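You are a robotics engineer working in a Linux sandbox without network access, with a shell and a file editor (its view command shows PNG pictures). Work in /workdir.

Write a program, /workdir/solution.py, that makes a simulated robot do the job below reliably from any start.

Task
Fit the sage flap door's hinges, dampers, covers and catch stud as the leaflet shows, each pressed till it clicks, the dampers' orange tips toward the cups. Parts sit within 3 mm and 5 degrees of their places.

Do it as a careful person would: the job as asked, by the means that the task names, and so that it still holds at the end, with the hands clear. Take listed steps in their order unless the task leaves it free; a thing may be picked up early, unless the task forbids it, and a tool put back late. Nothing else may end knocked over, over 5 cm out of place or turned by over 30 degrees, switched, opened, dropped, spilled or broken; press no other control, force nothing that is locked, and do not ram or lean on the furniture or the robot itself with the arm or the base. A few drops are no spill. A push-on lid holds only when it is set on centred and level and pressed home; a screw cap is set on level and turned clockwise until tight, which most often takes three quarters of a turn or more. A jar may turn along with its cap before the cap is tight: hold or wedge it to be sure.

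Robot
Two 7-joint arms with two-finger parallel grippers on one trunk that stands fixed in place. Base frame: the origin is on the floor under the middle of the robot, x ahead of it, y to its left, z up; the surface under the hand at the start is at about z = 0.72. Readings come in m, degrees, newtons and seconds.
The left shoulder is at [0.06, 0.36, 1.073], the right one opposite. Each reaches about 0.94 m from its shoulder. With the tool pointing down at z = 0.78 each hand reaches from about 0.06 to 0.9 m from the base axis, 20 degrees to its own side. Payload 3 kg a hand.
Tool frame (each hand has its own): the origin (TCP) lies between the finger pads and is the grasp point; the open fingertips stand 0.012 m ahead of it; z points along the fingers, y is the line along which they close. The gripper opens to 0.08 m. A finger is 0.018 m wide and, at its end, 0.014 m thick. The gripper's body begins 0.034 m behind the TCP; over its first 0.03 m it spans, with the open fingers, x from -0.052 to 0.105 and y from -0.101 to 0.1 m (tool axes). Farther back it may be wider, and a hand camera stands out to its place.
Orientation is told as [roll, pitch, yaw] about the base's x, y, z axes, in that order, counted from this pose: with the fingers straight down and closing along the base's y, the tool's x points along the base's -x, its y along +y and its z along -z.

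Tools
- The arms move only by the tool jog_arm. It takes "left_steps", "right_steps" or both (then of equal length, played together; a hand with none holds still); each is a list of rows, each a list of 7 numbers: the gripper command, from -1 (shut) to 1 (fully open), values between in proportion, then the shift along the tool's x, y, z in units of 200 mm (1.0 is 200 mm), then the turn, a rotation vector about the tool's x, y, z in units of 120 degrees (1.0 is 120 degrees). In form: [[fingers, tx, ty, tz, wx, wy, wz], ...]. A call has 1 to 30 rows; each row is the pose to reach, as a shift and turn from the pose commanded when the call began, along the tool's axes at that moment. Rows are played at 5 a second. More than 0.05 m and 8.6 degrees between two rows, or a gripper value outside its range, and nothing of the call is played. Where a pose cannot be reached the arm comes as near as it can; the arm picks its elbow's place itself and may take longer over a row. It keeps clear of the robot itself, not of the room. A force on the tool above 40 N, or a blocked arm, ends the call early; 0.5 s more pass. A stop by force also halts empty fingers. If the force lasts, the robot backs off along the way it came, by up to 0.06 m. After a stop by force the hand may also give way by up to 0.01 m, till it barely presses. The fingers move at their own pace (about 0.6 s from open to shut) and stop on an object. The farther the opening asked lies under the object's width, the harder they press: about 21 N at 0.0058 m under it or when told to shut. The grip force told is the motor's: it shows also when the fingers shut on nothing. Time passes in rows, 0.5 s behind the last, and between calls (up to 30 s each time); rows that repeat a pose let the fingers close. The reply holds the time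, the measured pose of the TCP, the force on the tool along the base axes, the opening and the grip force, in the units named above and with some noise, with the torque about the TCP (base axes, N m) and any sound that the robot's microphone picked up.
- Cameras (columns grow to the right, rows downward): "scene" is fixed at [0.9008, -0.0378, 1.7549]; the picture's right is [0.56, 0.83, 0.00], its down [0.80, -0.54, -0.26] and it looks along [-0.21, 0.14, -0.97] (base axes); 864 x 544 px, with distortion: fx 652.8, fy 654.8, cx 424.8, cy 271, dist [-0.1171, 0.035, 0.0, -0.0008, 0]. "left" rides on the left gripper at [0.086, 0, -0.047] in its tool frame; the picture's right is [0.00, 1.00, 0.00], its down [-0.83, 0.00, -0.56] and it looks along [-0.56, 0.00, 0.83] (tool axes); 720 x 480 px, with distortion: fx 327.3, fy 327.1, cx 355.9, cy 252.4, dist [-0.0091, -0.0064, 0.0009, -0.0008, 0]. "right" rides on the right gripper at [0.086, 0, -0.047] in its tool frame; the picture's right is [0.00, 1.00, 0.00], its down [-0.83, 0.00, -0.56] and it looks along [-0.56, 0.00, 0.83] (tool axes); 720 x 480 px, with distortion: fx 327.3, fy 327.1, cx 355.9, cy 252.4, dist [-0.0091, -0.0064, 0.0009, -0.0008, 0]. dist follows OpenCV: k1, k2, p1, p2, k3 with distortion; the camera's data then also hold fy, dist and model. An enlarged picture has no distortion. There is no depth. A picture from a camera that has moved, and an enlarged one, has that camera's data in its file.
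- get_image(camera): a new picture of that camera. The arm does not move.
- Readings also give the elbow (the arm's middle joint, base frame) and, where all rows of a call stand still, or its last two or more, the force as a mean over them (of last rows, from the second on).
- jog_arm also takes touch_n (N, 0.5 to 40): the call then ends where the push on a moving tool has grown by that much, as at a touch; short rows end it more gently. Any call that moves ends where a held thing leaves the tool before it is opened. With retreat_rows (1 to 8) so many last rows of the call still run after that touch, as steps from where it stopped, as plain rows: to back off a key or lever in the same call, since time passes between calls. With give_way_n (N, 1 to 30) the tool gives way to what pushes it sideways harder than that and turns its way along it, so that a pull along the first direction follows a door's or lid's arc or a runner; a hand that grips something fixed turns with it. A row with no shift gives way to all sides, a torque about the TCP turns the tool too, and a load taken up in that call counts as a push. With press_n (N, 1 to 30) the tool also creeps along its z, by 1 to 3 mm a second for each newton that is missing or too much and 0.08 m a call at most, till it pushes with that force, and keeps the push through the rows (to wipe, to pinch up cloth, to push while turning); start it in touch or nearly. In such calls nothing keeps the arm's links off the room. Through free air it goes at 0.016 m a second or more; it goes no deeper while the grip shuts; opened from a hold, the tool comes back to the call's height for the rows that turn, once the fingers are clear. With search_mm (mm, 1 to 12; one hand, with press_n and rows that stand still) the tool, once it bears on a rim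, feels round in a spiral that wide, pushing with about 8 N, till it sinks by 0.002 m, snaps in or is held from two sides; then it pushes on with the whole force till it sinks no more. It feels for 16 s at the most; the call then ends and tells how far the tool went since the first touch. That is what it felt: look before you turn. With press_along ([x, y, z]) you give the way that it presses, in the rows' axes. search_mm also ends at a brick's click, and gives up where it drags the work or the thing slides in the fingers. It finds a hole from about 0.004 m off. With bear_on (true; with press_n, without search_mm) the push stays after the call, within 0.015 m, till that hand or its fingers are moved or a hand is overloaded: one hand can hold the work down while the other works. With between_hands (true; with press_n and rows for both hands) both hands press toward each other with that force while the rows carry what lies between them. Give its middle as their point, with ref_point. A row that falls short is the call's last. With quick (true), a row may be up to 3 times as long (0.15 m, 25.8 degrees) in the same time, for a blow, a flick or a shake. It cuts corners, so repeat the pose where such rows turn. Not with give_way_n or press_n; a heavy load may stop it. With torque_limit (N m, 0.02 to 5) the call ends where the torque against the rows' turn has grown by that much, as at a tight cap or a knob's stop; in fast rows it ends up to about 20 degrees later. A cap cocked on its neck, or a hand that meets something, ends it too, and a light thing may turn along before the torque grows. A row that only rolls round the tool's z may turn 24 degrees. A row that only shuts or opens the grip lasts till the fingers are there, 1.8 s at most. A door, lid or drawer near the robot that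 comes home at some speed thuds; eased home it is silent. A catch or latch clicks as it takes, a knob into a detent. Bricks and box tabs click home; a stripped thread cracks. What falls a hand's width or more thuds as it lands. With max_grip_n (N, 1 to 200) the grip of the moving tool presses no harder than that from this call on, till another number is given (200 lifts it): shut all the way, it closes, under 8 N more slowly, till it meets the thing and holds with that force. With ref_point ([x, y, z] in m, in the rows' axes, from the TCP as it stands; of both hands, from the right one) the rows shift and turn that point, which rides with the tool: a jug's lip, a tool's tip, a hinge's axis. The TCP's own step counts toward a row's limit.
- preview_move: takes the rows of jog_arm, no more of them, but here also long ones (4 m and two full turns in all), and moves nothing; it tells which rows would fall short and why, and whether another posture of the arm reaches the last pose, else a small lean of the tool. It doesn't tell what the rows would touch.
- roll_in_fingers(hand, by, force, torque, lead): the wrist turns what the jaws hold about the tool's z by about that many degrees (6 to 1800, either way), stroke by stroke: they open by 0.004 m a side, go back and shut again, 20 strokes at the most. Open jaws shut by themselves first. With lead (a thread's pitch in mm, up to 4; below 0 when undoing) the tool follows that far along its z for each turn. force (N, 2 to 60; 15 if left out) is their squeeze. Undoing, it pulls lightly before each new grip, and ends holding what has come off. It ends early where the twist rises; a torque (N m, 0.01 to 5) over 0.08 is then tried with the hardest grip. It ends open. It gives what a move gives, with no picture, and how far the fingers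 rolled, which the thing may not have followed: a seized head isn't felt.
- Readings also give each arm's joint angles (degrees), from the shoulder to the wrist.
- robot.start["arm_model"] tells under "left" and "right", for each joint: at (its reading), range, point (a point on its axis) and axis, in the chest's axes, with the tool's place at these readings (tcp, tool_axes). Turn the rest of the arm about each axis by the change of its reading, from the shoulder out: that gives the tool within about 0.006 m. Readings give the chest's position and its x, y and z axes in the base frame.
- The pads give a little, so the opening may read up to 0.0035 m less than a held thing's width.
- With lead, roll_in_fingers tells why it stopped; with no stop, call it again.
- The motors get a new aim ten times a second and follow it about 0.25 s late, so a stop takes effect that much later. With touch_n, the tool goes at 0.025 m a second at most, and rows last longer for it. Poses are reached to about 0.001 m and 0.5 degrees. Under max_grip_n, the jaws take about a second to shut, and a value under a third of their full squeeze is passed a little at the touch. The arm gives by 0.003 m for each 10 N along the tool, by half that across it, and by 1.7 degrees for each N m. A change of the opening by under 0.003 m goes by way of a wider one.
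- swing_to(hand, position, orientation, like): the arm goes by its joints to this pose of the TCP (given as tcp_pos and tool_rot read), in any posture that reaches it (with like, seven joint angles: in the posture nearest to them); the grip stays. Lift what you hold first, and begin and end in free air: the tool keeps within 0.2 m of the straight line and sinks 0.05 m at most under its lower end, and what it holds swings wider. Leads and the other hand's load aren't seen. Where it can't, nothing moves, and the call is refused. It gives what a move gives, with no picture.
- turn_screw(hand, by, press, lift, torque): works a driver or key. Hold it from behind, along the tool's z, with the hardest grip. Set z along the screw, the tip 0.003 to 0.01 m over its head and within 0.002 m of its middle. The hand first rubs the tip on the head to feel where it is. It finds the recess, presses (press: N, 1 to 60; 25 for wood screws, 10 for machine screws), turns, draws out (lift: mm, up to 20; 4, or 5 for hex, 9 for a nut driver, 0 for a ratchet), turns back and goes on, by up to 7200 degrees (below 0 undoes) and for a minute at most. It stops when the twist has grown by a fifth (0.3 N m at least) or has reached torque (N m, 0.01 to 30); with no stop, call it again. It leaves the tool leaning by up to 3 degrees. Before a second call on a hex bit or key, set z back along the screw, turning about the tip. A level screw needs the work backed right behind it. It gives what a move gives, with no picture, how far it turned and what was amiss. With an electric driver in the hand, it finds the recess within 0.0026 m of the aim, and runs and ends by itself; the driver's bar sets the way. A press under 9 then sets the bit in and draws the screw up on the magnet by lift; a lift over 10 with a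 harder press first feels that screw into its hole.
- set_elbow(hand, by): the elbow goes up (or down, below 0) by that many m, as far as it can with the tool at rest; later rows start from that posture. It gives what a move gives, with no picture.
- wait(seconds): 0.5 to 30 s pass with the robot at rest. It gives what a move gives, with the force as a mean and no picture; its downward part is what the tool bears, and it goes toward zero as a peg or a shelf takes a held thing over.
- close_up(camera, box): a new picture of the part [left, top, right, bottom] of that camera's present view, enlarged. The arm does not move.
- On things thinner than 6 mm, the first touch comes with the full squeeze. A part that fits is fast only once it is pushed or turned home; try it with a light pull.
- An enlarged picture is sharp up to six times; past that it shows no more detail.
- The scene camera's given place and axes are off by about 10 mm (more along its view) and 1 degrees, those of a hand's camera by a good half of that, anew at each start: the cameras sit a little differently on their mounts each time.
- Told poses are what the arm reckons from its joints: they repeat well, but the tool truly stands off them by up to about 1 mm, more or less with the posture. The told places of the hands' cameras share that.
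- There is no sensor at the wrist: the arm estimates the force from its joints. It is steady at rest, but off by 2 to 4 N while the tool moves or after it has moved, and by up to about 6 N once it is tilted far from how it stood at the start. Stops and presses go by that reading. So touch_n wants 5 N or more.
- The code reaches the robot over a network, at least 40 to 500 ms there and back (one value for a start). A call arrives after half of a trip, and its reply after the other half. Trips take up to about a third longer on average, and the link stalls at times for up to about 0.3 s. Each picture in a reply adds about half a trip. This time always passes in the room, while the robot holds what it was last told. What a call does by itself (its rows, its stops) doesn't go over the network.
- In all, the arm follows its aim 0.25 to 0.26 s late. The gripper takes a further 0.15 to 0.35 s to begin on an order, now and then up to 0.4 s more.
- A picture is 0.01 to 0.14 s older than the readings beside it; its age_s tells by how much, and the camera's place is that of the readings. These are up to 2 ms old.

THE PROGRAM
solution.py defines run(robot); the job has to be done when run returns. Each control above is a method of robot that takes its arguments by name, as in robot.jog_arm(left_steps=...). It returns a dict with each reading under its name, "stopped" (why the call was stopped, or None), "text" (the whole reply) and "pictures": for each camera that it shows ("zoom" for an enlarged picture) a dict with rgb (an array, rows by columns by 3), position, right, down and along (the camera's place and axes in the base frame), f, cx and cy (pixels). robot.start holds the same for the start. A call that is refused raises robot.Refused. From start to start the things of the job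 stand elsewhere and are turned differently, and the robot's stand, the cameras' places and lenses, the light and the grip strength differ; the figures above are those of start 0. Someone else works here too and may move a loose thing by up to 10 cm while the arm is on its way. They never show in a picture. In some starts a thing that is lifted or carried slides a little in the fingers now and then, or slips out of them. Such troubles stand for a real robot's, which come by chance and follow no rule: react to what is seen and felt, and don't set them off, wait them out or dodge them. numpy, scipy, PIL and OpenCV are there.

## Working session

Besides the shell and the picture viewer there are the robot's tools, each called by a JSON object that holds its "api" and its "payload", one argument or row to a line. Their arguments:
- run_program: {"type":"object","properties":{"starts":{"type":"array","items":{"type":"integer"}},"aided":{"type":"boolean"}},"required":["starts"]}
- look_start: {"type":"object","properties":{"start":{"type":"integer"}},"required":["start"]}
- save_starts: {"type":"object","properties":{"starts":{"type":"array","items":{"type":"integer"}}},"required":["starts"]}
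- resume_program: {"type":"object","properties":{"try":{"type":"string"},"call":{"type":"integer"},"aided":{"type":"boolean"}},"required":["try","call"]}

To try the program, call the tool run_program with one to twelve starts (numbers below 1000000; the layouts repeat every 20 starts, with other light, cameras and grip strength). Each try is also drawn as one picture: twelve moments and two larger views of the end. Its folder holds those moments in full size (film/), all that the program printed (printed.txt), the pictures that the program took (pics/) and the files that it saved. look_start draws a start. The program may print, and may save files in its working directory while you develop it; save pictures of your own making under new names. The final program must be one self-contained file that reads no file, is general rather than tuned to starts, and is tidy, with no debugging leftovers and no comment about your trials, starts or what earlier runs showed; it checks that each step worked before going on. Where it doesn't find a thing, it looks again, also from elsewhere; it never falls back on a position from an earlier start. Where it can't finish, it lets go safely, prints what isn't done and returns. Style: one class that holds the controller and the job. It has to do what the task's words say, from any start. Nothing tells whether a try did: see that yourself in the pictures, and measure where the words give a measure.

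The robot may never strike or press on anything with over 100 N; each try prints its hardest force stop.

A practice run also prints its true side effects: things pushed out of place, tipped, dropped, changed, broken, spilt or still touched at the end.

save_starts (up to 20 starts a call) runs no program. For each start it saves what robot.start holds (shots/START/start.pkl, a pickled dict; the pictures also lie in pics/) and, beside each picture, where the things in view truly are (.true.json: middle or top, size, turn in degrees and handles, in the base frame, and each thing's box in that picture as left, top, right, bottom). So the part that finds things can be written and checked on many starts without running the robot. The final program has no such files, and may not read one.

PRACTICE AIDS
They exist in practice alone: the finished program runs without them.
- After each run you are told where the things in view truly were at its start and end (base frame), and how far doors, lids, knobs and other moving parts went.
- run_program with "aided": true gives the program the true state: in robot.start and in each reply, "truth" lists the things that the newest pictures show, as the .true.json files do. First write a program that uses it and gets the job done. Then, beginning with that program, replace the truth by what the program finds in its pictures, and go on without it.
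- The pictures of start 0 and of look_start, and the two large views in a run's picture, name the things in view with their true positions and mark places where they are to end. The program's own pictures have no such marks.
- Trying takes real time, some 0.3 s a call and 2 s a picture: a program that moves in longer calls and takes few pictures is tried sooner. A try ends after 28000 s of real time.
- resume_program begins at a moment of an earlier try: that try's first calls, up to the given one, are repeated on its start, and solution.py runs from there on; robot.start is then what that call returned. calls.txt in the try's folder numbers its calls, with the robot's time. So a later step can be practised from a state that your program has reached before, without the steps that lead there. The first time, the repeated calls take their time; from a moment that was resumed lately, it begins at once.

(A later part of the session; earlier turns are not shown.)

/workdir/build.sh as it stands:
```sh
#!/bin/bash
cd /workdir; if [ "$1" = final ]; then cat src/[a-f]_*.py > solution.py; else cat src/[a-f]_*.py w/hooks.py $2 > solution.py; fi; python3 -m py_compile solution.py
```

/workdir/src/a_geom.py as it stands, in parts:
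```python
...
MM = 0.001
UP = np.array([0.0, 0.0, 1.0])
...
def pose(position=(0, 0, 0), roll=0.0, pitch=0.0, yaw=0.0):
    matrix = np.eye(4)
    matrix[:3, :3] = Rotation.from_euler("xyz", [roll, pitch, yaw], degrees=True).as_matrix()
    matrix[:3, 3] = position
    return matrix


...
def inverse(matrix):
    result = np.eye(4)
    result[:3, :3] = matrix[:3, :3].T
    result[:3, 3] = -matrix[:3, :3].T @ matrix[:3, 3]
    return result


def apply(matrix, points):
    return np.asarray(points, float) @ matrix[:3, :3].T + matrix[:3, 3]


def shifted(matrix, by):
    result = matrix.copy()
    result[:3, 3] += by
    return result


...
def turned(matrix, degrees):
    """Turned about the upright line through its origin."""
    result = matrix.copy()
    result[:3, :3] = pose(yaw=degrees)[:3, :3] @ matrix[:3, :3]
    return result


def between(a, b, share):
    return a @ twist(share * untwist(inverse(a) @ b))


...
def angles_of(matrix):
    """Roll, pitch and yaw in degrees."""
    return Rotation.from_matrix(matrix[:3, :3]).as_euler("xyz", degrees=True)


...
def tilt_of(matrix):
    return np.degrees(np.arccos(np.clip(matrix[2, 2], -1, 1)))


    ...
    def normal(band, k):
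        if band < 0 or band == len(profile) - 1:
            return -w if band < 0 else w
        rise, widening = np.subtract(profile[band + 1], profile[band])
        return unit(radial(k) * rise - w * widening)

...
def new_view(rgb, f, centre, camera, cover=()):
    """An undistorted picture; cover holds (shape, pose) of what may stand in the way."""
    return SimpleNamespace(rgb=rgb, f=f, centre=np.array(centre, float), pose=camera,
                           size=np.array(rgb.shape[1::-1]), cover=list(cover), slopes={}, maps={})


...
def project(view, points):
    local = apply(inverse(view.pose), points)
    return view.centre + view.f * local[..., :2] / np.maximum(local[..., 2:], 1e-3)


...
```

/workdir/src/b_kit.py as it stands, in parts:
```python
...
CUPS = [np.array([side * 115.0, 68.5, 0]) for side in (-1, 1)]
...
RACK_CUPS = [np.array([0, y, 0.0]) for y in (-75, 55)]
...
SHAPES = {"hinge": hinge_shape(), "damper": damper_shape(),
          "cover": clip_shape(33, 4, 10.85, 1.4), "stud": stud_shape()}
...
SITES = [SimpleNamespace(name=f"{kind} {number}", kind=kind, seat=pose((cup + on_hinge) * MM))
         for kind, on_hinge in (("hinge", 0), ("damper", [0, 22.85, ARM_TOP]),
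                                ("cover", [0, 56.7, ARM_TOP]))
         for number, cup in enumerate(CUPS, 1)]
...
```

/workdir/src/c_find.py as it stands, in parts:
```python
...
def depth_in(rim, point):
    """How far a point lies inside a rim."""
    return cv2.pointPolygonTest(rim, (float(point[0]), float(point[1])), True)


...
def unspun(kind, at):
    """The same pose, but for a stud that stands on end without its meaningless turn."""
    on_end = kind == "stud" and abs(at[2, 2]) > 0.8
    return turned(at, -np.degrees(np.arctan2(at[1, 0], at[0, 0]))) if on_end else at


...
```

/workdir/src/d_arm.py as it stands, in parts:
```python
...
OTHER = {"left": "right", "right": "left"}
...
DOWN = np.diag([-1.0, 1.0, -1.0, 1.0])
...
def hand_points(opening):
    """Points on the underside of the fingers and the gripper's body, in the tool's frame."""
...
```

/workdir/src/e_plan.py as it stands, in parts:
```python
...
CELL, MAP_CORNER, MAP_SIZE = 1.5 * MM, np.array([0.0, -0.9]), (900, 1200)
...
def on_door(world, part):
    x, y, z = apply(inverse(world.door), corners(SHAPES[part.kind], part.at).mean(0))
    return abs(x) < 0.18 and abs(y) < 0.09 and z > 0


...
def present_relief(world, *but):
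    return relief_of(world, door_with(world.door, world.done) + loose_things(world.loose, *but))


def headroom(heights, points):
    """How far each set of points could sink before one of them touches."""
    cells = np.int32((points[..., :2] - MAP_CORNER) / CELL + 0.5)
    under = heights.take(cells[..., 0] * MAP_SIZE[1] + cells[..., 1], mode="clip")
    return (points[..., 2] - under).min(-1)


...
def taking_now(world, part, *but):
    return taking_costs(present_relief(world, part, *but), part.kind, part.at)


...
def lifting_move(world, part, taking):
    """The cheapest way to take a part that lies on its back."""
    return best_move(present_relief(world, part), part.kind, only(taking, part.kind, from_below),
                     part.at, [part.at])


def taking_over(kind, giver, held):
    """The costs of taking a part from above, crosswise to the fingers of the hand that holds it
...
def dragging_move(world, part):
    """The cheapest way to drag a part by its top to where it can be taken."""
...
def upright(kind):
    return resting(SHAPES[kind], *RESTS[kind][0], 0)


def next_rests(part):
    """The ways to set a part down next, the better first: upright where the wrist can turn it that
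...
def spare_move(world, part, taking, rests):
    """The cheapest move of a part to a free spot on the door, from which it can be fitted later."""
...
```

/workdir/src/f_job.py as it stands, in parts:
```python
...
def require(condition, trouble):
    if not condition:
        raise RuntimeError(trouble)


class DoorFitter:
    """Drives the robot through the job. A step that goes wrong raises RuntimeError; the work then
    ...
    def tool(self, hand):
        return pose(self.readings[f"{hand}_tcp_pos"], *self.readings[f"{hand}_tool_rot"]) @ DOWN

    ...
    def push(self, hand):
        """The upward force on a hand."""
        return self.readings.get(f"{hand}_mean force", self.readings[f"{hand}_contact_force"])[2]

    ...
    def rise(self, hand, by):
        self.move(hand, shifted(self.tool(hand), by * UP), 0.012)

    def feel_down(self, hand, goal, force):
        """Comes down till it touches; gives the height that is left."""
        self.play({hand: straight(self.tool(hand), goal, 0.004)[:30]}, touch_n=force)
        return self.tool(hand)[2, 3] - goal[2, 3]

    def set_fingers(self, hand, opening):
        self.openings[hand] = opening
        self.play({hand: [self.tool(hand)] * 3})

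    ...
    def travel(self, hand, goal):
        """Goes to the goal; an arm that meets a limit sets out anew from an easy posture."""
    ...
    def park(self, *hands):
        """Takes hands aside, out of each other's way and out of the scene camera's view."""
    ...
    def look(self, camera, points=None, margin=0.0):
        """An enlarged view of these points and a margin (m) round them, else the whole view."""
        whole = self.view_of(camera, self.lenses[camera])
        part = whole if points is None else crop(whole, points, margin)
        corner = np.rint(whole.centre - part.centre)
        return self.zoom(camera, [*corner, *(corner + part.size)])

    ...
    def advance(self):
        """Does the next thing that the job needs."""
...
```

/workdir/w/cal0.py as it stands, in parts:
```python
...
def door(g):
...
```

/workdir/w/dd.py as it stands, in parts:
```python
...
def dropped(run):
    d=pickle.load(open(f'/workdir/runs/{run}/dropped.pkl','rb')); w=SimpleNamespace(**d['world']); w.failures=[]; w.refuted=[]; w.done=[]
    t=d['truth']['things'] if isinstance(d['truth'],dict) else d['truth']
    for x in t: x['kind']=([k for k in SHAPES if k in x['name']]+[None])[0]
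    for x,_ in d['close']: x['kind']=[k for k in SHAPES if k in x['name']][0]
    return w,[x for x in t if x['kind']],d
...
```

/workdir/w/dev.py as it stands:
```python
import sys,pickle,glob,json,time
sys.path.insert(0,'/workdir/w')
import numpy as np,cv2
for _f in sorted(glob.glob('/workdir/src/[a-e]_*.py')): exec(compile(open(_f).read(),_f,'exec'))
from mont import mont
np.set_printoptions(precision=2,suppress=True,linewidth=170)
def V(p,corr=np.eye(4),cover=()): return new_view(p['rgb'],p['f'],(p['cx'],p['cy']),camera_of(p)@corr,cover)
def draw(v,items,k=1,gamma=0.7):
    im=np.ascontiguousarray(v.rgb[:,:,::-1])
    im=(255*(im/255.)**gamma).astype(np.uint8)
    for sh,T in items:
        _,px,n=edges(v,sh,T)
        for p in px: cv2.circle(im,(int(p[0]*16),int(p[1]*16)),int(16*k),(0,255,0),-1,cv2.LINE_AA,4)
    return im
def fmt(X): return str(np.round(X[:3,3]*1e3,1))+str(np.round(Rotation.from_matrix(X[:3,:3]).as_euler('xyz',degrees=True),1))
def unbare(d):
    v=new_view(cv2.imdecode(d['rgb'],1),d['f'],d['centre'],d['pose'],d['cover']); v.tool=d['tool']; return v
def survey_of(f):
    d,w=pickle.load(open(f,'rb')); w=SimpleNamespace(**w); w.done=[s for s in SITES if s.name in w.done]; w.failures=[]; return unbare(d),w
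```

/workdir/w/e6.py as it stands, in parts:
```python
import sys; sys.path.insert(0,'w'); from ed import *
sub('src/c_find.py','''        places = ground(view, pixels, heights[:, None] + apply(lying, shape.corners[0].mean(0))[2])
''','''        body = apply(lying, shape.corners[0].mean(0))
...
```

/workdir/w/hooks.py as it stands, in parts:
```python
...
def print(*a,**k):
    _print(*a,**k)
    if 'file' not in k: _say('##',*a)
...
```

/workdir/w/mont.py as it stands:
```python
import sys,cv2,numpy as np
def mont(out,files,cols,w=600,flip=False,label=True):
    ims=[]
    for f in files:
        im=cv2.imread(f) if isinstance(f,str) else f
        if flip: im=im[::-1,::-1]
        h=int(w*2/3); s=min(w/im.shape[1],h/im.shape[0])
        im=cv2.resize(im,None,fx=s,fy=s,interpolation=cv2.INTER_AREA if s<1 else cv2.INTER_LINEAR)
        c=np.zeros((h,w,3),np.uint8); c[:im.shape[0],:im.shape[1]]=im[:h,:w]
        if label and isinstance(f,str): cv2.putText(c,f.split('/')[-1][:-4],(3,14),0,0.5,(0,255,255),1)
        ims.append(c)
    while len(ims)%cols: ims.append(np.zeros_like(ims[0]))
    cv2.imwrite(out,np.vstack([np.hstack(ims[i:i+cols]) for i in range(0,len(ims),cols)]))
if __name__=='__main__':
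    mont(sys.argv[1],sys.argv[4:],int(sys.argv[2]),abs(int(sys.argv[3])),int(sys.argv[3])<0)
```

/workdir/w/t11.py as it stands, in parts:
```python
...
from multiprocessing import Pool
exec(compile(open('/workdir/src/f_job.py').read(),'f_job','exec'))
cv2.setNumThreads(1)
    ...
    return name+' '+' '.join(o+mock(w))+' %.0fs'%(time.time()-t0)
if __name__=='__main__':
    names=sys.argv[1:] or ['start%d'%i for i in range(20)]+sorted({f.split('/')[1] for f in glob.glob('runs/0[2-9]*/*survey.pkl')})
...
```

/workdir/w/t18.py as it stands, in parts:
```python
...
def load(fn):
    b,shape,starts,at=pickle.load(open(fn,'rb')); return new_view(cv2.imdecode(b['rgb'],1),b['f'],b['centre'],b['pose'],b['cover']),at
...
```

```bash
cd /workdir/w; export OMP_NUM_THREADS=1 OPENBLAS_NUM_THREADS=1; cat > t17.py <<'E'
# Monte Carlo: drop a part somewhere on its way, settle it, and see whether the planner gets on
from dev import *
from multiprocessing import Pool
from scipy.spatial import ConvexHull
import copy,os
exec(compile(open('/workdir/src/f_job.py').read(),'f_job','exec'))
cv2.setNumThreads(1)
def surf(kind):
    out=[]
    for pc in SHAPES[kind].corners:
        for s in ConvexHull(pc).simplices:
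            a,b,c=pc[s]; n=int(max(norm(a-b),norm(b-c),norm(a-c))/0.002)+1
            out+= [a+(b-a)*i/n+(c-a)*k/n for i in range(n+1) for k in range(n+1-i)]
    P=np.array(out); _,i=np.unique(np.round(P/0.0015),axis=0,return_index=True); return P[i]
SURF={k:surf(k) for k in SHAPES}
COM={'hinge':np.array([0,24,9])*MM,'damper':np.array([0,-1,6])*MM,'cover':np.array([0,0,-0.5])*MM,'stud':np.array([0,0,5])*MM}
def settle(w,p,at,rng):
    H=cv2.erode(present_relief(w,p).narrow,cv2.getStructuringElement(cv2.MORPH_ELLIPSE,(3,3)))
    if p.kind=='hinge':
        for b,cups in ((w.door,CUPS),(w.rack,RACK_CUPS)):
            for c in cups:
                q=apply(b,c*MM); cell=np.int32(np.rint((q[:2]-MAP_CORNER)/CELL))
                if H[cell[0],cell[1]]<q[2]+0.0005 or b is w.rack and H[cell[0],cell[1]]<0.74: cv2.circle(H,(int(cell[1]),int(cell[0])),11,float(q[2]-0.0125),-1)
    P=SURF[p.kind]-COM[p.kind]; R=at[:3,:3].copy(); c=apply(at,COM[p.kind]); c[2]=0
    f=lambda R,c: -headroom(H,P@R.T+c)
    z=f(R,c); n=1200
    rots=Rotation.from_rotvec(rng.normal(size=(n,3))*[1,1,0.3]*np.radians(np.linspace(4,0.7,n))[:,None]).as_matrix(); sh=rng.normal(size=(n,3))*[1,1,0]*0.0007
    for dR,d in zip(rots,sh):
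        z2=f(dR@R,c+d)
        if z2<z-0.1*norm(d): R,c,z=dR@R,c+d,z2
    T=np.eye(4); T[:3,:3]=R; T[:3,3]=c+[0,0,z]-R@COM[p.kind]; return unspun(p.kind,T)
class Mock(DoorFitter):
    def __init__(s,w,rng): s.world=w; s.o=[]; s.rng=rng; s.drop=None; s.dropped=None
    def fresh(s,p,at): p.at=settle(s.world,p,at,s.rng); p.set_aside=False; s.o.append('(%d)'%tilt_of(p.at))
    def set_aside(s,p):
        w=s.world; t=taking_now(w,p); m=lifting_move(w,p,t)
        if m.cost<np.inf: m=spare_move(w,p,taking_over(p.kind,m.hand,m.grasp),[upright(p.kind)]); s.o.append('over')
        else: m=spare_move(w,p,t,next_rests(p))
        require(m.cost<np.inf,'aside '+p.kind); s.o.append('aside-'+p.kind[0]+m.hand[0].upper()+'%.0f'%m.cost); p.at=m.target; p.set_aside=True
        if tilt_of(p.at)>25: s.fresh(p,p.at)
    def drag(s,p):
        m=dragging_move(s.world,p); require(m.cost<np.inf,'drag '+p.kind); s.o.append('DRAG-'+p.kind[0]+'%.0f'%m.cost); s.fresh(p,shifted(p.at,m.shift*0.85))
    def slide_door(s):
        w=s.world; s.o.append('slide')
        for p in w.loose:
            if on_door(w,p): p.at=w.slide.goal@inverse(w.door)@p.at
            p.set_aside=False
        w.door=w.slide.goal; w.slide=None
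    def fit_part(s,p,site):
        w=s.world; rng=s.rng
        if s.drop==len(w.done):
            s.drop=None; a=p.at[:3,3]; b=(w.door@site.seat)[:3,3]; u=rng.choice([0,1,rng.random()],p=[.25,.25,.5])
            c=a+(b-a)*u+rng.normal(size=3)*0.02
            R=Rotation.from_rotvec(rng.normal(size=3)*(0.4 if rng.random()<0.6 else 2)).as_matrix()@between(p.at,w.door@site.seat,u)[:3,:3]
            T=np.eye(4); T[:3,:3]=R; T[:3,3]=c; s.o=['DROP-'+p.kind]; s.fresh(p,T); s.dropped=p; s.snap=copy.copy(w); s.snap.loose=[copy.copy(q) for q in w.loose]; s.snap.done=[x.name for x in w.done]; s.snap.which=[q is p for q in w.loose].index(True); return
        s.o.append(p.kind[0]); w.loose=[q for q in w.loose if q is not p]; w.done.append(site)
def one(seed):
    t0=time.process_time(); rng=np.random.default_rng(seed)
    w=pickle.load(open(f'/workdir/data/world_start{seed%20}.pkl','rb')); f=Mock(w,rng); f.drop=int(rng.integers(7))
    ok=False
    try:
        for _ in range(30):
            f.advance()
            if f.dropped and not any(q is f.dropped for q in w.loose): ok=True; break
        else: f.o.append('LOOP')
    except RuntimeError as e: f.o.append('FAIL '+str(e))
    if f.dropped: pickle.dump(f.snap,open(f'/workdir/data/mc_{seed}.pkl','wb'))
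    if not ok and f.dropped: f.o.append(fmt(f.dropped.at)+' bench %.0f'%(1e3*depth_in(w.bench,f.dropped.at[:3,3])))
    return ok,'%d '%seed+' '.join(f.o)+' %.0fs'%(time.process_time()-t0)
if __name__=='__main__':
    seeds=range(int(sys.argv[2]),int(sys.argv[3])) if sys.argv[1]=='r' else [int(a) for a in sys.argv[1:]]
    bad=[]
    for seed,(ok,r) in zip(seeds,Pool(2).imap(one,seeds)):
        if not ok: bad.append(seed)
        if not ok or sys.argv[1]!='r': print(r,flush=True)
    print(len(bad),'of',len(seeds),*bad)
E
time timeout 560 python3 t17.py r 0 160
```

```text
8 DROP-cover (11) FAIL drag cover [826.7 107.4 734. ][-11.7  -0.  -36.3] bench 159 7s
18 DROP-stud (55) aside-sL4 (90) FAIL drag stud [584.9  51.  749.8][-90.2 -22.6  13.6] bench 159 24s
20 aside-cR3 slide h h d d c c aside-sL4 (89) aside-sL2 (89) aside-sL2 (90) aside-sL2 (90) aside-sL2 (90) aside-sL2 (90) aside-sL2 (90) aside-sL2 (90) aside-sL2 (90) aside-sL2 (90) aside-sL2 (90) aside-sL2 (90) aside-sL2 (90) aside-sL2 (90) aside-sL2 (90) aside-sL2 (90) aside-sL2 (90) aside-sL2 (90) aside-sL2 (90) aside-sL2 (90) aside-sL2 (90) aside-sL2 (90) LOOP 36s
26 DROP-stud (55) aside-sL7 (55) aside-sL7 (55) aside-sL7 (55) aside-sL7 (55) aside-sL7 (55) aside-sL7 (55) aside-sL7 (55) aside-sL7 (55) aside-sL7 (55) aside-sL7 (55) aside-sL7 (55) aside-sL7 (55) aside-sL7 (55) aside-sL7 (55) aside-sL7 (55) aside-sL7 (55) aside-sL7 (55) aside-sL7 (55) aside-sL7 (55) aside-sL7 (55) aside-sL7 (55) LOOP [582.9  46.2 747.6][-10.9  55.2 146. ] bench 253 29s
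29 DROP-stud (55) DRAG-s12 (55) aside-sR7 (55) aside-sR7 (55) aside-sR7 (55) aside-sR7 (55) aside-sR7 (55) aside-sR7 (55) aside-sR7 (55) aside-sR7 (55) aside-sR7 (55) aside-sR7 (55) aside-sR7 (55) aside-sR7 (55) aside-sR7 (55) aside-sR7 (55) aside-sR7 (55) aside-sR7 (55) aside-sR7 (55) aside-sR7 (55) aside-sR7 (56) aside-sR7 (56) aside-sR7 (56) aside-sR7 (56) LOOP [ 459.5 -269.4  747.6][ 39.6  43.6 -55. ] bench 168 35s
32 DROP-stud (56) aside-sL7 (56) aside-sL7 (56) aside-sL7 (56) aside-sL7 (56) aside-sL7 (56) aside-sL7 (56) aside-sL7 (56) aside-sL7 (56) aside-sL7 (56) aside-sL7 (56) aside-sL7 (56) aside-sL7 (56) aside-sL7 (56) aside-sL7 (56) aside-sL7 (56) aside-sL7 (56) aside-sL7 (56) aside-sL7 (56) aside-sL7 (56) aside-sL7 (56) aside-sL7 (56) aside-sL7 (56) LOOP [592.5  50.3 747.6][-10.7 -55.4  -0. ] bench 213 29s
33 DROP-stud (56) DRAG-s12 (56) aside-sL7 (56) aside-sL7 (56) aside-sL7 (56) aside-sL7 (56) aside-sL7 (56) aside-sL7 (56) aside-sL7 (56) aside-sL7 (56) aside-sL7 (56) aside-sL7 (56) aside-sL7 (56) aside-sL7 (56) aside-sL7 (56) aside-sL7 (56) aside-sL7 (56) aside-sL7 (56) aside-sL7 (56) aside-sL7 (56) aside-sL7 (56) aside-sL7 (56) aside-sL7 (56) LOOP [530.6 169.9 747.7][-29.5  50.2   2. ] bench 203 38s
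35 DROP-hinge (153) h FAIL drag hinge [477.  128.7 747.5][153.2  -0.   52.9] bench 134 3s
39 DROP-stud (89) FAIL drag stud [444.  -44.7 728.9][-88.8 -61.6 104.3] bench 92 16s
45 DROP-stud (56) aside-sL8 (56) aside-sL7 (56) aside-sL7 (56) aside-sL7 (56) aside-sL7 (56) aside-sL7 (56) aside-sL7 (56) aside-sL7 (56) aside-sL7 (56) aside-sL7 (56) aside-sL7 (56) aside-sL7 (56) aside-sL7 (56) aside-sL7 (56) aside-sL7 (56) aside-sL7 (56) aside-sL7 (56) aside-sL7 (56) aside-sL7 (56) aside-sL7 (56) LOOP [632.1  34.2 747.7][ 29.8 -50.   13. ] bench 229 33s
51 DROP-damper (90) d FAIL drag damper [760.2  19.5 732.2][ -95.3   89.8 -154.3] bench 310 15s
55 DROP-stud (55) aside-sL8 (55) aside-sL7 (55) aside-sL7 (55) aside-sL7 (55) aside-sL7 (55) aside-sL7 (55) aside-sL7 (55) aside-sL7 (55) aside-sL7 (55) aside-sL7 (55) aside-sL7 (55) aside-sL7 (55) aside-sL7 (55) aside-sL7 (55) aside-sL7 (55) aside-sL7 (55) aside-sL7 (55) aside-sL7 (55) aside-sL7 (55) aside-sL7 (55) aside-sL7 (55) aside-sL7 (55) aside-sL7 (55) LOOP [496.3  34.9 747.5][ 48.6 -30.  -96. ] bench 187 24s
65 DROP-hinge (19) FAIL drag hinge [ 846.2 -154.8  736.1][-19.2   0.5 -72.9] bench 248 7s
71 DROP-stud (55) aside-sR7 (55) aside-sR7 (55) aside-sR7 (55) aside-sR7 (55) aside-sR7 (55) aside-sR7 (55) aside-sR7 (55) aside-sR7 (55) aside-sR7 (55) aside-sR7 (55) aside-sR7 (55) aside-sR7 (55) aside-sR7 (55) aside-sR7 (55) aside-sR7 (55) aside-sR7 (55) aside-sR7 (55) aside-sR7 (55) aside-sR7 (55) aside-sR7 (55) LOOP [612.8 -46.8 747.6][ 53.3 -18.4 -72. ] bench 159 33s
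80 DROP-stud (56) aside-sR7 (55) aside-sL7 (55) aside-sL7 (55) aside-sL7 (55) aside-sL7 (55) aside-sL7 (55) aside-sL7 (55) aside-sL7 (55) aside-sL7 (55) aside-sL7 (55) aside-sL7 (56) aside-sL7 (56) aside-sL7 (56) aside-sL7 (56) aside-sL7 (56) aside-sL7 (56) aside-sL7 (56) aside-sL7 (56) LOOP [615.9  67.3 747.6][ 11.4 -55.3  21. ] bench 226 35s
89 DROP-stud (55) aside-sR7 (55) aside-sR7 (55) aside-sR7 (55) aside-sR7 (55) aside-sR7 (55) aside-sR7 (55) aside-sR7 (55) aside-sR7 (55) aside-sR7 (55) aside-sR8 (55) aside-sR7 (55) aside-sR8 (55) aside-sR7 (55) aside-sR8 (55) aside-sR7 (55) aside-sR8 (55) aside-sR7 (55) aside-sR8 (55) aside-sR7 (55) aside-sR8 (55) aside-sR7 (55) aside-sR8 (55) aside-sR7 (55) LOOP [ 472.9 -256.9  747.6][ -10.3   55.1 -100. ] bench 182 23s
91 DROP-cover (90) FAIL drag cover [ 808.5 -149.4  732.2][160.6 -89.9  86.8] bench 145 13s
real	9m20.021s
user	0m1.220s
sys	0m0.164s
```

```bash
cd /workdir; export OMP_NUM_THREADS=1 OPENBLAS_NUM_THREADS=1; pkill -f t17.py; python3 - <<'E'
import sys; sys.path.insert(0,'w'); from ed import *
sub('src/c_find.py','''    """The same pose, but for a stud that stands on end without its meaningless turn."""
    on_end = kind == "stud" and abs(at[2, 2]) > 0.8
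    return turned(at, -np.degrees(np.arctan2(at[1, 0], at[0, 0]))) if on_end else at
''','''    """The same pose, but for a stud without the meaningless turn about its own axis."""
    if kind != "stud":
        return at
    x, y, _ = ((1, 0, 0) if abs(at[2, 2]) > 0.9 else np.cross(UP, at[:3, 2])) @ at[:3, :3]
    return at @ pose(yaw=np.degrees(np.arctan2(y, x)))
''')
sub('w/t17.py',"for _ in range(30):\n            f.advance()","for _ in range(30):\n            f.advance()\n            if f.dropped and len(f.o)>16: f.o.append('LOOP'); break")
E
cd w; (timeout 1700 python3 t17.py r 0 300 > mc1.txt 2>&1 &) ; sleep 570; cat mc1.txt | cut -c1-250
```

```text
8 DROP-cover (11) FAIL drag cover [826.7 107.4 734. ][-11.7  -0.  -36.3] bench 159 6s
20 DROP-stud (89) aside-sL3 (179) over FAIL aside stud [643.4   4.6 751.8][-179.9   -0.1   -0. ] bench 218 19s
35 DROP-hinge (153) h FAIL drag hinge [477.  128.7 747.5][153.2  -0.   52.9] bench 134 3s
51 DROP-damper (90) d FAIL drag damper [760.2  19.5 732.2][ -95.3   89.8 -154.3] bench 310 11s
65 DROP-hinge (19) FAIL drag hinge [ 846.2 -154.8  736.1][-19.2   0.5 -72.9] bench 248 5s
80 aside-cR3 slide h h d d c c aside-sL4 (89) aside-sL3 (179) over FAIL aside stud 8s
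91 DROP-cover (90) FAIL drag cover [ 808.5 -149.4  732.2][160.6 -89.9  86.8] bench 145 12s
100 DROP-cover (90) FAIL drag cover [ 851.6 -116.5  732.2][-164.9   89.8  136.8] bench 174 7s
125 DROP-damper (90) FAIL drag damper [ 838.3 -140.5  732.2][-129.5   89.8  159.9] bench 253 14s
128 DROP-cover (89) c FAIL drag cover [639.8 323.  739.7][-89.2  18.8 -95.6] bench 216 5s
```

```bash
cd /workdir/w; cat mc1.txt | cut -c1-250; pgrep -f t17.py | wc -l; ls ../data/mc_* | wc -l
```

```text
8 DROP-cover (11) FAIL drag cover [826.7 107.4 734. ][-11.7  -0.  -36.3] bench 159 6s
20 DROP-stud (89) aside-sL3 (179) over FAIL aside stud [643.4   4.6 751.8][-179.9   -0.1   -0. ] bench 218 19s
35 DROP-hinge (153) h FAIL drag hinge [477.  128.7 747.5][153.2  -0.   52.9] bench 134 3s
51 DROP-damper (90) d FAIL drag damper [760.2  19.5 732.2][ -95.3   89.8 -154.3] bench 310 11s
65 DROP-hinge (19) FAIL drag hinge [ 846.2 -154.8  736.1][-19.2   0.5 -72.9] bench 248 5s
80 aside-cR3 slide h h d d c c aside-sL4 (89) aside-sL3 (179) over FAIL aside stud 8s
91 DROP-cover (90) FAIL drag cover [ 808.5 -149.4  732.2][160.6 -89.9  86.8] bench 145 12s
100 DROP-cover (90) FAIL drag cover [ 851.6 -116.5  732.2][-164.9   89.8  136.8] bench 174 7s
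125 DROP-damper (90) FAIL drag damper [ 838.3 -140.5  732.2][-129.5   89.8  159.9] bench 253 14s
128 DROP-cover (89) c FAIL drag cover [639.8 323.  739.7][-89.2  18.8 -95.6] bench 216 5s
150 DROP-damper (89) FAIL drag damper [ 769.5 -269.3  738.1][ -90.   -44.5 -134.7] bench 163 4s
171 DROP-cover (0) FAIL drag cover [ 808.9 -140.3  730.9][  0.    0.1 -81.5] bench 153 14s
182 DROP-cover (179) FAIL drag cover [ 849.  -138.4  724.1][179.9  -0.1  40. ] bench 313 9s
185 DROP-hinge (37) FAIL drag hinge [ 788.2 -211.5  759.5][-37.1   4.2 -53.2] bench 167 7s
213 DROP-hinge (33) FAIL drag hinge [787.5  93.6 752.2][-30.7  13.8 -52.8] bench 271 3s
219 DROP-hinge (27) FAIL drag hinge [577.9 130.3 758.3][-27.7  -0.7 -29.2] bench 258 3s
242 DROP-cover (0) FAIL drag cover [ 827.7 -145.6  730.9][ -0.2   0.  -65.8] bench 293 8s
249 DROP-cover (179) c FAIL drag cover [ 633.4 -267.7  724.1][-179.8   -0.1 -132.7] bench 342 7s
4
259
```

```bash
cd /workdir/w; export OMP_NUM_THREADS=1 OPENBLAS_NUM_THREADS=1; sleep 100; tail -5 mc1.txt | cut -c1-200; cat > t18.py <<'E'
from dev import *
def snap(seed):
    w=pickle.load(open(f'/workdir/data/mc_{seed}.pkl','rb')); w.done=[s for s in SITES if s.name in w.done]; return w,w.loose[w.which]
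if __name__=='__main__':
    ims=[]
    for seed in sys.argv[1:]:
        w,p=snap(int(seed)); H=present_relief(w).narrow; H0=present_relief(w,p).narrow
        c=np.int32((p.at[:2,3]-MAP_CORNER)/CELL); s=np.s_[c[0]-70:c[0]+70,c[1]-70:c[1]+70]
        g=np.uint8(np.clip((H[s]-0.72)/0.06,0,1)*215+40); im=np.dstack([g,g,g]); im[H[s]!=H0[s],2]=255; im[H[s]!=H0[s],0]=0
        im=cv2.resize(im[::-1,::-1],None,fx=2,fy=2,interpolation=0); cv2.putText(im,f'{seed} {p.kind} {tilt_of(p.at):.0f}',(3,15),0,0.55,(0,255,0),1); ims.append(im)
    while len(ims)%6: ims.append(ims[0]*0)
    cv2.imwrite('a.png',np.vstack([np.hstack(ims[i:i+6]) for i in range(0,len(ims),6)]))
E
python3 t18.py 8 35 51 65 91 100 125 128 150 171 182 185 213 219 242 249
```

```text
249 DROP-cover (179) c FAIL drag cover [ 633.4 -267.7  724.1][-179.8   -0.1 -132.7] bench 342 7s
264 DROP-hinge (157) h FAIL drag hinge [563.4 153.8 751.6][157.5   0.3  74.5] bench 228 2s
272 DROP-hinge (157) h FAIL drag hinge [409.8 173.2 741.7][158.    0.7  78. ] bench 154 6s
274 DROP-damper (120) FAIL drag damper [747.3  67.  737.8][ 179.8  -59.3 -149.4] bench 385 5s
276 DROP-cover (0) c FAIL drag cover [766.9  79.6 730.9][ -0.1  -0.1 110.1] bench 325 9s
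```

View /workdir/w/a.png

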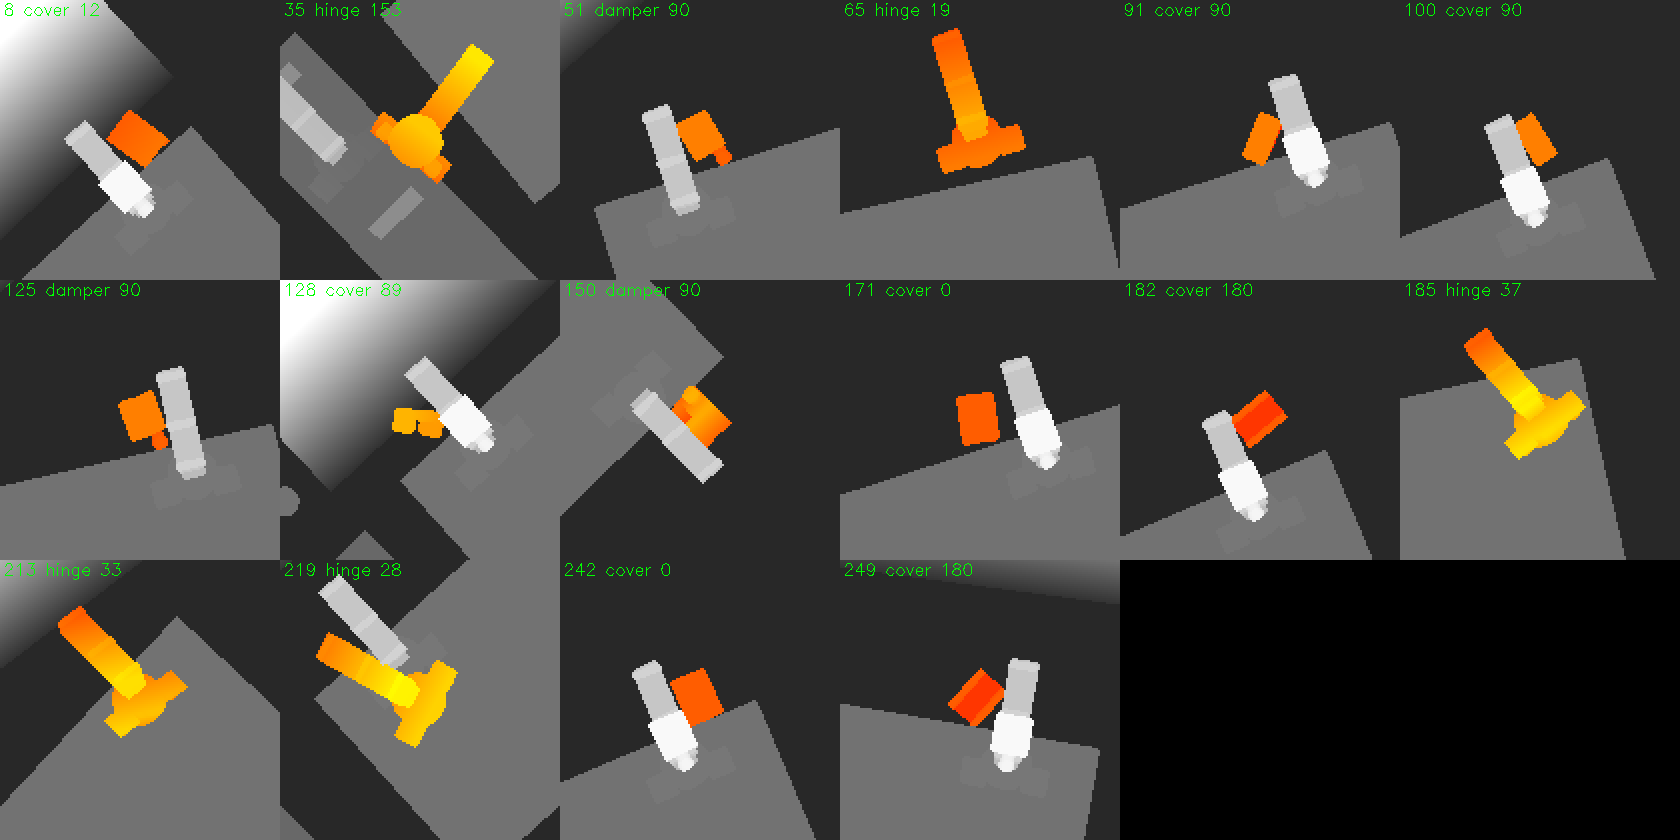

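```bash
cd /workdir; ls runs/035*/film | head -20; python3 - <<'E'
import cv2,glob,numpy as np
fs=sorted(glob.glob('runs/030_start190/film/*'))
print([cv2.imread(f).shape for f in fs][:2], len(fs))
ims=[cv2.resize(cv2.imread(f),(800,int(800*cv2.imread(f).shape[0]/cv2.imread(f).shape[1]))) for f in fs[3:11:2]]
cv2.imwrite('w/a.png',np.vstack([np.hstack(ims[:2]),np.hstack(ims[2:4])]))
E
```

```text
runs/035_start1/film:
00_0s.png
01_27s.png
02_46s.png
03_72s.png
04_99s.png
05_131s.png
06_157s.png
07_200s.png
08_249s.png
09_312s.png
10_369s.png
11_440s.png

runs/035_start3/film:
00_0s.png
01_27s.png
02_46s.png
03_75s.png
04_101s.png
[(400, 640, 3), (400, 640, 3)] 12
```

View /workdir/w/a.png

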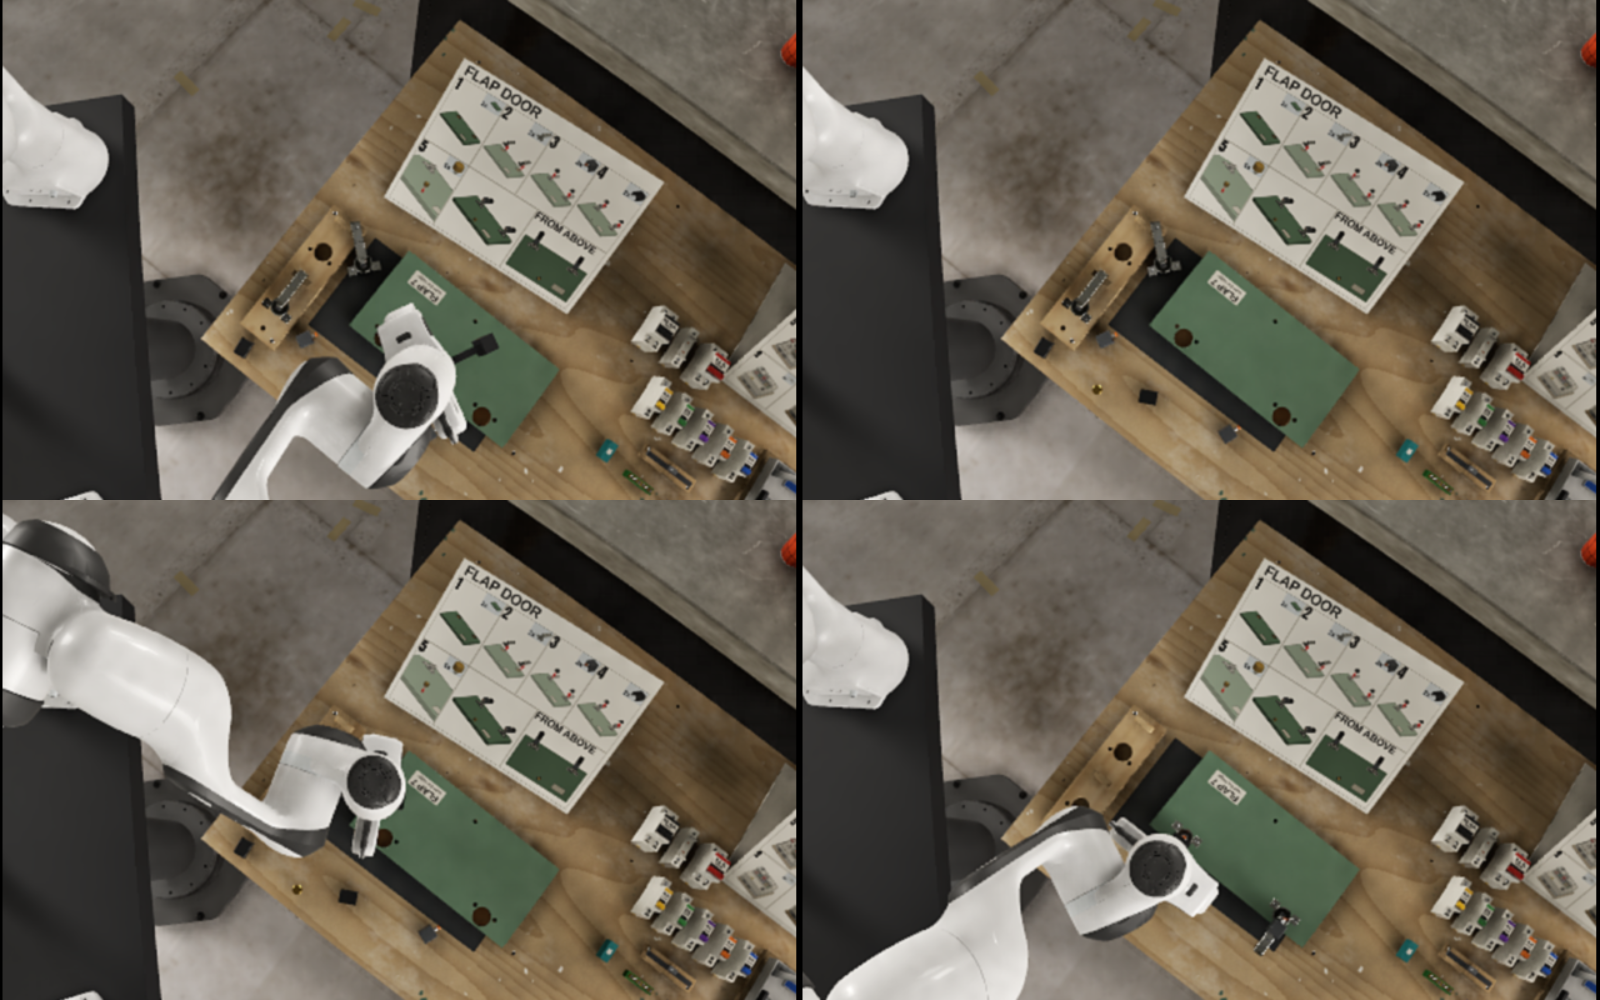

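```bash
cd /workdir; cat > w/x9.py <<'E'
def run(robot):
    import pickle
    f=DoorFitter(robot); f.park('left'); out=[]
    for T in (pose((0.6,-0.05,1.2),pitch=-90)@pose(roll=-90), pose((0.6,-0.05,1.2),pitch=-90)@pose(roll=-90)@pose(yaw=90)):
        for o in (0.03,):
            f.openings['right']=o
            try:
                f.readings=robot.swing_to(hand='right',position=T[:3,3].tolist(),orientation=angles_of(T@DOWN).tolist())
                f.set_fingers('right',o)
            except Exception as e: print(e); continue
            t=f.tool('right'); v=f.look('scene',apply(t,np.array([(0,0,0.02),(0,0,-0.12),(0.11,0,-0.05),(-0.06,0,-0.05),(0,.11,-0.05),(0,-.11,-0.05)])),0.02)
            out.append((v.rgb,v.f,v.centre,v.pose,t))
    pickle.dump(out,open('hand.pkl','wb'))
E
./build.sh dev w/x9.py
```

```text
(no output)
```

{"api": "run_program", "payload": {
  "starts": [0]
}}

```text
start 0: the program ran to its end; ended at 21 s after 9 calls; force stops 0; side effects: none; picture: runs/037_start0/film.png
truly, at the start (base frame, m): sage flap door middle [0.725, 0.0, 0.731], turned -41.0 degrees; press-in hinge middle [0.464, 0.117, 0.746], turned -45.0 degrees; soft-close damper middle [0.555, -0.079, 0.731], turned -133.0 degrees; arm cover middle [0.451, -0.039, 0.727], turned -19.0 degrees; press-in hinge middle [0.556, 0.209, 0.746], turned -45.0 degrees; soft-close damper middle [0.584, -0.149, 0.731], turned -127.0 degrees; arm cover middle [0.76, -0.252, 0.727], turned -15.0 degrees; catch stud middle [0.347, 0.055, 0.73], turned -108.0 degrees
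truly, at the end (base frame, m): sage flap door middle [0.725, 0.0, 0.731], turned -41.0 degrees; press-in hinge middle [0.464, 0.117, 0.746], turned -45.0 degrees; soft-close damper middle [0.555, -0.079, 0.731], turned -133.0 degrees; arm cover middle [0.451, -0.039, 0.727], turned -19.0 degrees; press-in hinge middle [0.556, 0.209, 0.746], turned -45.0 degrees; soft-close damper middle [0.584, -0.149, 0.731], turned -127.0 degrees; arm cover middle [0.76, -0.252, 0.727], turned -15.0 degrees; catch stud middle [0.347, 0.055, 0.73], turned -108.0 degrees
```

```bash
cd /workdir/w; python3 - <<'E'
from dev import *
out=pickle.load(open('../runs/037_start0/hand.pkl','rb')); ims=[]
for rgb,f,c,P,t in out:
    v=new_view(rgb,f,c,P); print(rgb.shape,fmt(t))
    ax=0 if abs(t[2,0])<0.5 else 1   # horizontal tool axis
    a,z=np.meshgrid(np.arange(-130,130,1/3),np.arange(-130,30,1/3))
    L=np.zeros(a.shape+(3,)); L[...,ax]=a; L[...,2]=z
    px=project(v,apply(t,L.reshape(-1,3)*MM)).reshape(a.shape+(2,)).astype(np.float32)
    im=cv2.remap(np.ascontiguousarray(rgb[:,:,::-1]),px[...,0],px[...,1],1); im=(255*(im/255.)**0.7).astype(np.uint8)
    for k in range(-120,130,20): cv2.line(im,((k+130)*3,0),((k+130)*3,480),(0,255,0),1); cv2.putText(im,str(k),((k+130)*3+2,12),0,0.4,(0,255,255))
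    for k in range(-120,30,20): cv2.line(im,(0,(k+130)*3),(780,(k+130)*3),(0,255,0),1); cv2.putText(im,str(k),(2,(k+130)*3-2),0,0.4,(0,255,255))
    ims.append(im)
cv2.imwrite('a.png',np.hstack(ims))
E
```

```text
(544, 864, 3) [ 599.6  -50.2 1199.7][-90. -90.   0.]
(544, 864, 3) [ 600.1  -49.4 1200.4][-90.1   0.    0.2]<sys>:0: UserWarning: Gimbal lock detected. Setting third angle to zero since it is not possible to uniquely determine all angles.
```

View /workdir/w/a.png

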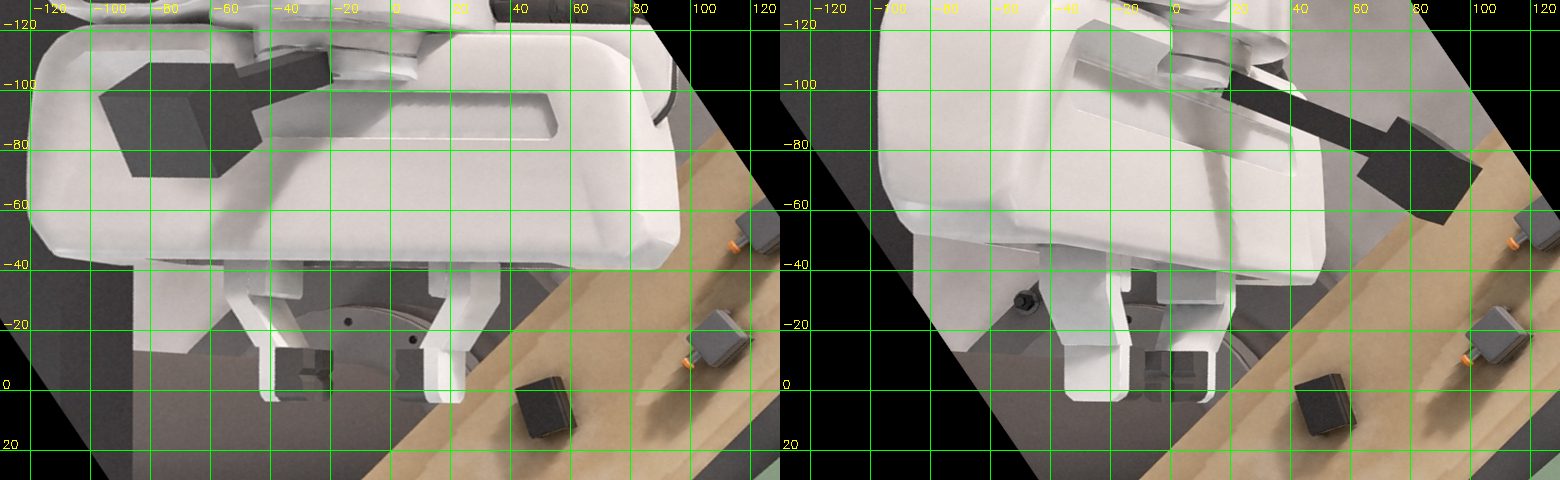

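```bash
cd /workdir; cat > w/x9.py <<'E'
def run(robot):
    f=DoorFitter(robot); f.park('left'); f.openings['right']=0.02
    for yaw,lean,roll in ((28+180,0,0),(28+180,45,0),(28+180,55,0),(28+180,63,0),(28+180,70,0),(28,-25,0),(28,-35,0),(28,-45,0),(28,-55,0),(28+90,0,30),(28+90,0,40),(28+90,0,-30),(28+90,0,-40)):
        T=pose((0.73,0.0,0.7408) if not roll else (0.725+0.0,-0.0,0.7408),roll,lean,yaw)@DOWN
        if roll: T=pose((0.725,0,0.7408),roll,0,49)@DOWN
        if lean: T=pose((0.725+0.06*0.755,-0.06*0.656,0.7408),0,lean,-41+(180 if lean>0 else 0))@DOWN
        hand='right' if roll<0 or not (lean or roll) else 'left'
        try:
            if f.tool(OTHER[hand])[2,3]<1.0: f.park(OTHER[hand])
            f.openings[hand]=0.02
            f.travel(hand,shifted(T,0.09*UP)); h=f.feel_down(hand,T,6); t=f.tool(hand); print(hand,yaw,lean,roll,'h %.1f'%(h*1e3),'box %.1f'%(1e3*(t[2,3]-apply(t,hand_points(0.02))[:,2].min())),'fingers %.1f'%(1e3*(t[2,3]-apply(t,hand_points(0.02)[:200])[:,2].min())),f.push(hand),str(f.readings['stopped'])[:40]); f.rise(hand,0.1)
        except Exception as e: print(hand,yaw,lean,roll,e)
E
./build.sh dev w/x9.py
```

```text
(no output)
```

{"api": "run_program", "payload": {
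  "starts": [0]
}}

```text
start 0: the program ran to its end; ended at 218 s after 83 calls; force stops 0; side effects: none; picture: runs/038_start0/film.png
truly, at the start (base frame, m): sage flap door middle [0.725, 0.0, 0.731], turned -41.0 degrees; press-in hinge middle [0.464, 0.117, 0.746], turned -45.0 degrees; soft-close damper middle [0.555, -0.079, 0.731], turned -133.0 degrees; arm cover middle [0.451, -0.039, 0.727], turned -19.0 degrees; press-in hinge middle [0.556, 0.209, 0.746], turned -45.0 degrees; soft-close damper middle [0.584, -0.149, 0.731], turned -127.0 degrees; arm cover middle [0.76, -0.252, 0.727], turned -15.0 degrees; catch stud middle [0.347, 0.055, 0.73], turned -108.0 degrees
truly, at the end (base frame, m): sage flap door middle [0.725, 0.0, 0.731], turned -41.0 degrees; press-in hinge middle [0.464, 0.117, 0.746], turned -45.0 degrees; soft-close damper middle [0.555, -0.079, 0.731], turned -133.0 degrees; arm cover middle [0.451, -0.039, 0.727], turned -19.0 degrees; press-in hinge middle [0.556, 0.209, 0.746], turned -45.0 degrees; soft-close damper middle [0.584, -0.149, 0.731], turned -127.0 degrees; arm cover middle [0.76, -0.252, 0.727], turned -15.0 degrees; flap door leaflet middle [0.938, 0.234, 0.794], turned -36.0 degrees; surge cartridge middle [1.011, -0.255, 0.732], turned -45.0 degrees; black leakage switch middle [1.142, -0.046, 0.761], turned -45.0 degrees; yellow socket breaker middle [1.109, -0.17, 0.761], turned -45.0 degrees
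right 208 0 0 h 12.3 box 12.1 fingers 12.1 0.9 stopped in row 22 (right hand): the forc
left 208 45 0 h 15.0 box 14.9 fingers 14.9 1.7 stopped in row 22 (left hand): the force
left 208 55 0 h 16.9 box 23.3 fingers 14.3 2.7 stopped in row 21 (left hand): the force
left 208 63 0 h 32.7 box 31.1 fingers 13.5 3.5 stopped in row 17 (left hand): the arm w
left 208 70 0 h 33.3 box 36.9 fingers 12.6 3.1 stopped in row 16 (left hand): the force
left 28 -25 0 h 15.0 box 14.7 fingers 14.7 0.4 stopped in row 21 (left hand): the force
left 28 -35 0 h 15.3 box 32.7 fingers 15.0 1.3 stopped in row 22 (left hand): the force
left 28 -45 0 h 32.4 box 49.8 fingers 14.9 1.8 stopped in row 17 (left hand): the force
left 28 -55 0 h 50.2 box 66.8 fingers 14.3 3.2 stopped in row 12 (left hand): the force
left 118 0 30 the left arm can't get there
left 118 0 40 the left arm can't get there
right 118 0 -30 h 23.1 box 22.4 fingers 22.4 1.7 stopped in row 20 (right hand): the forc
right 118 0 -40 h 33.1 box 39.1 fingers 24.6 0.9 stopped in row 17 (right hand): the forc
```

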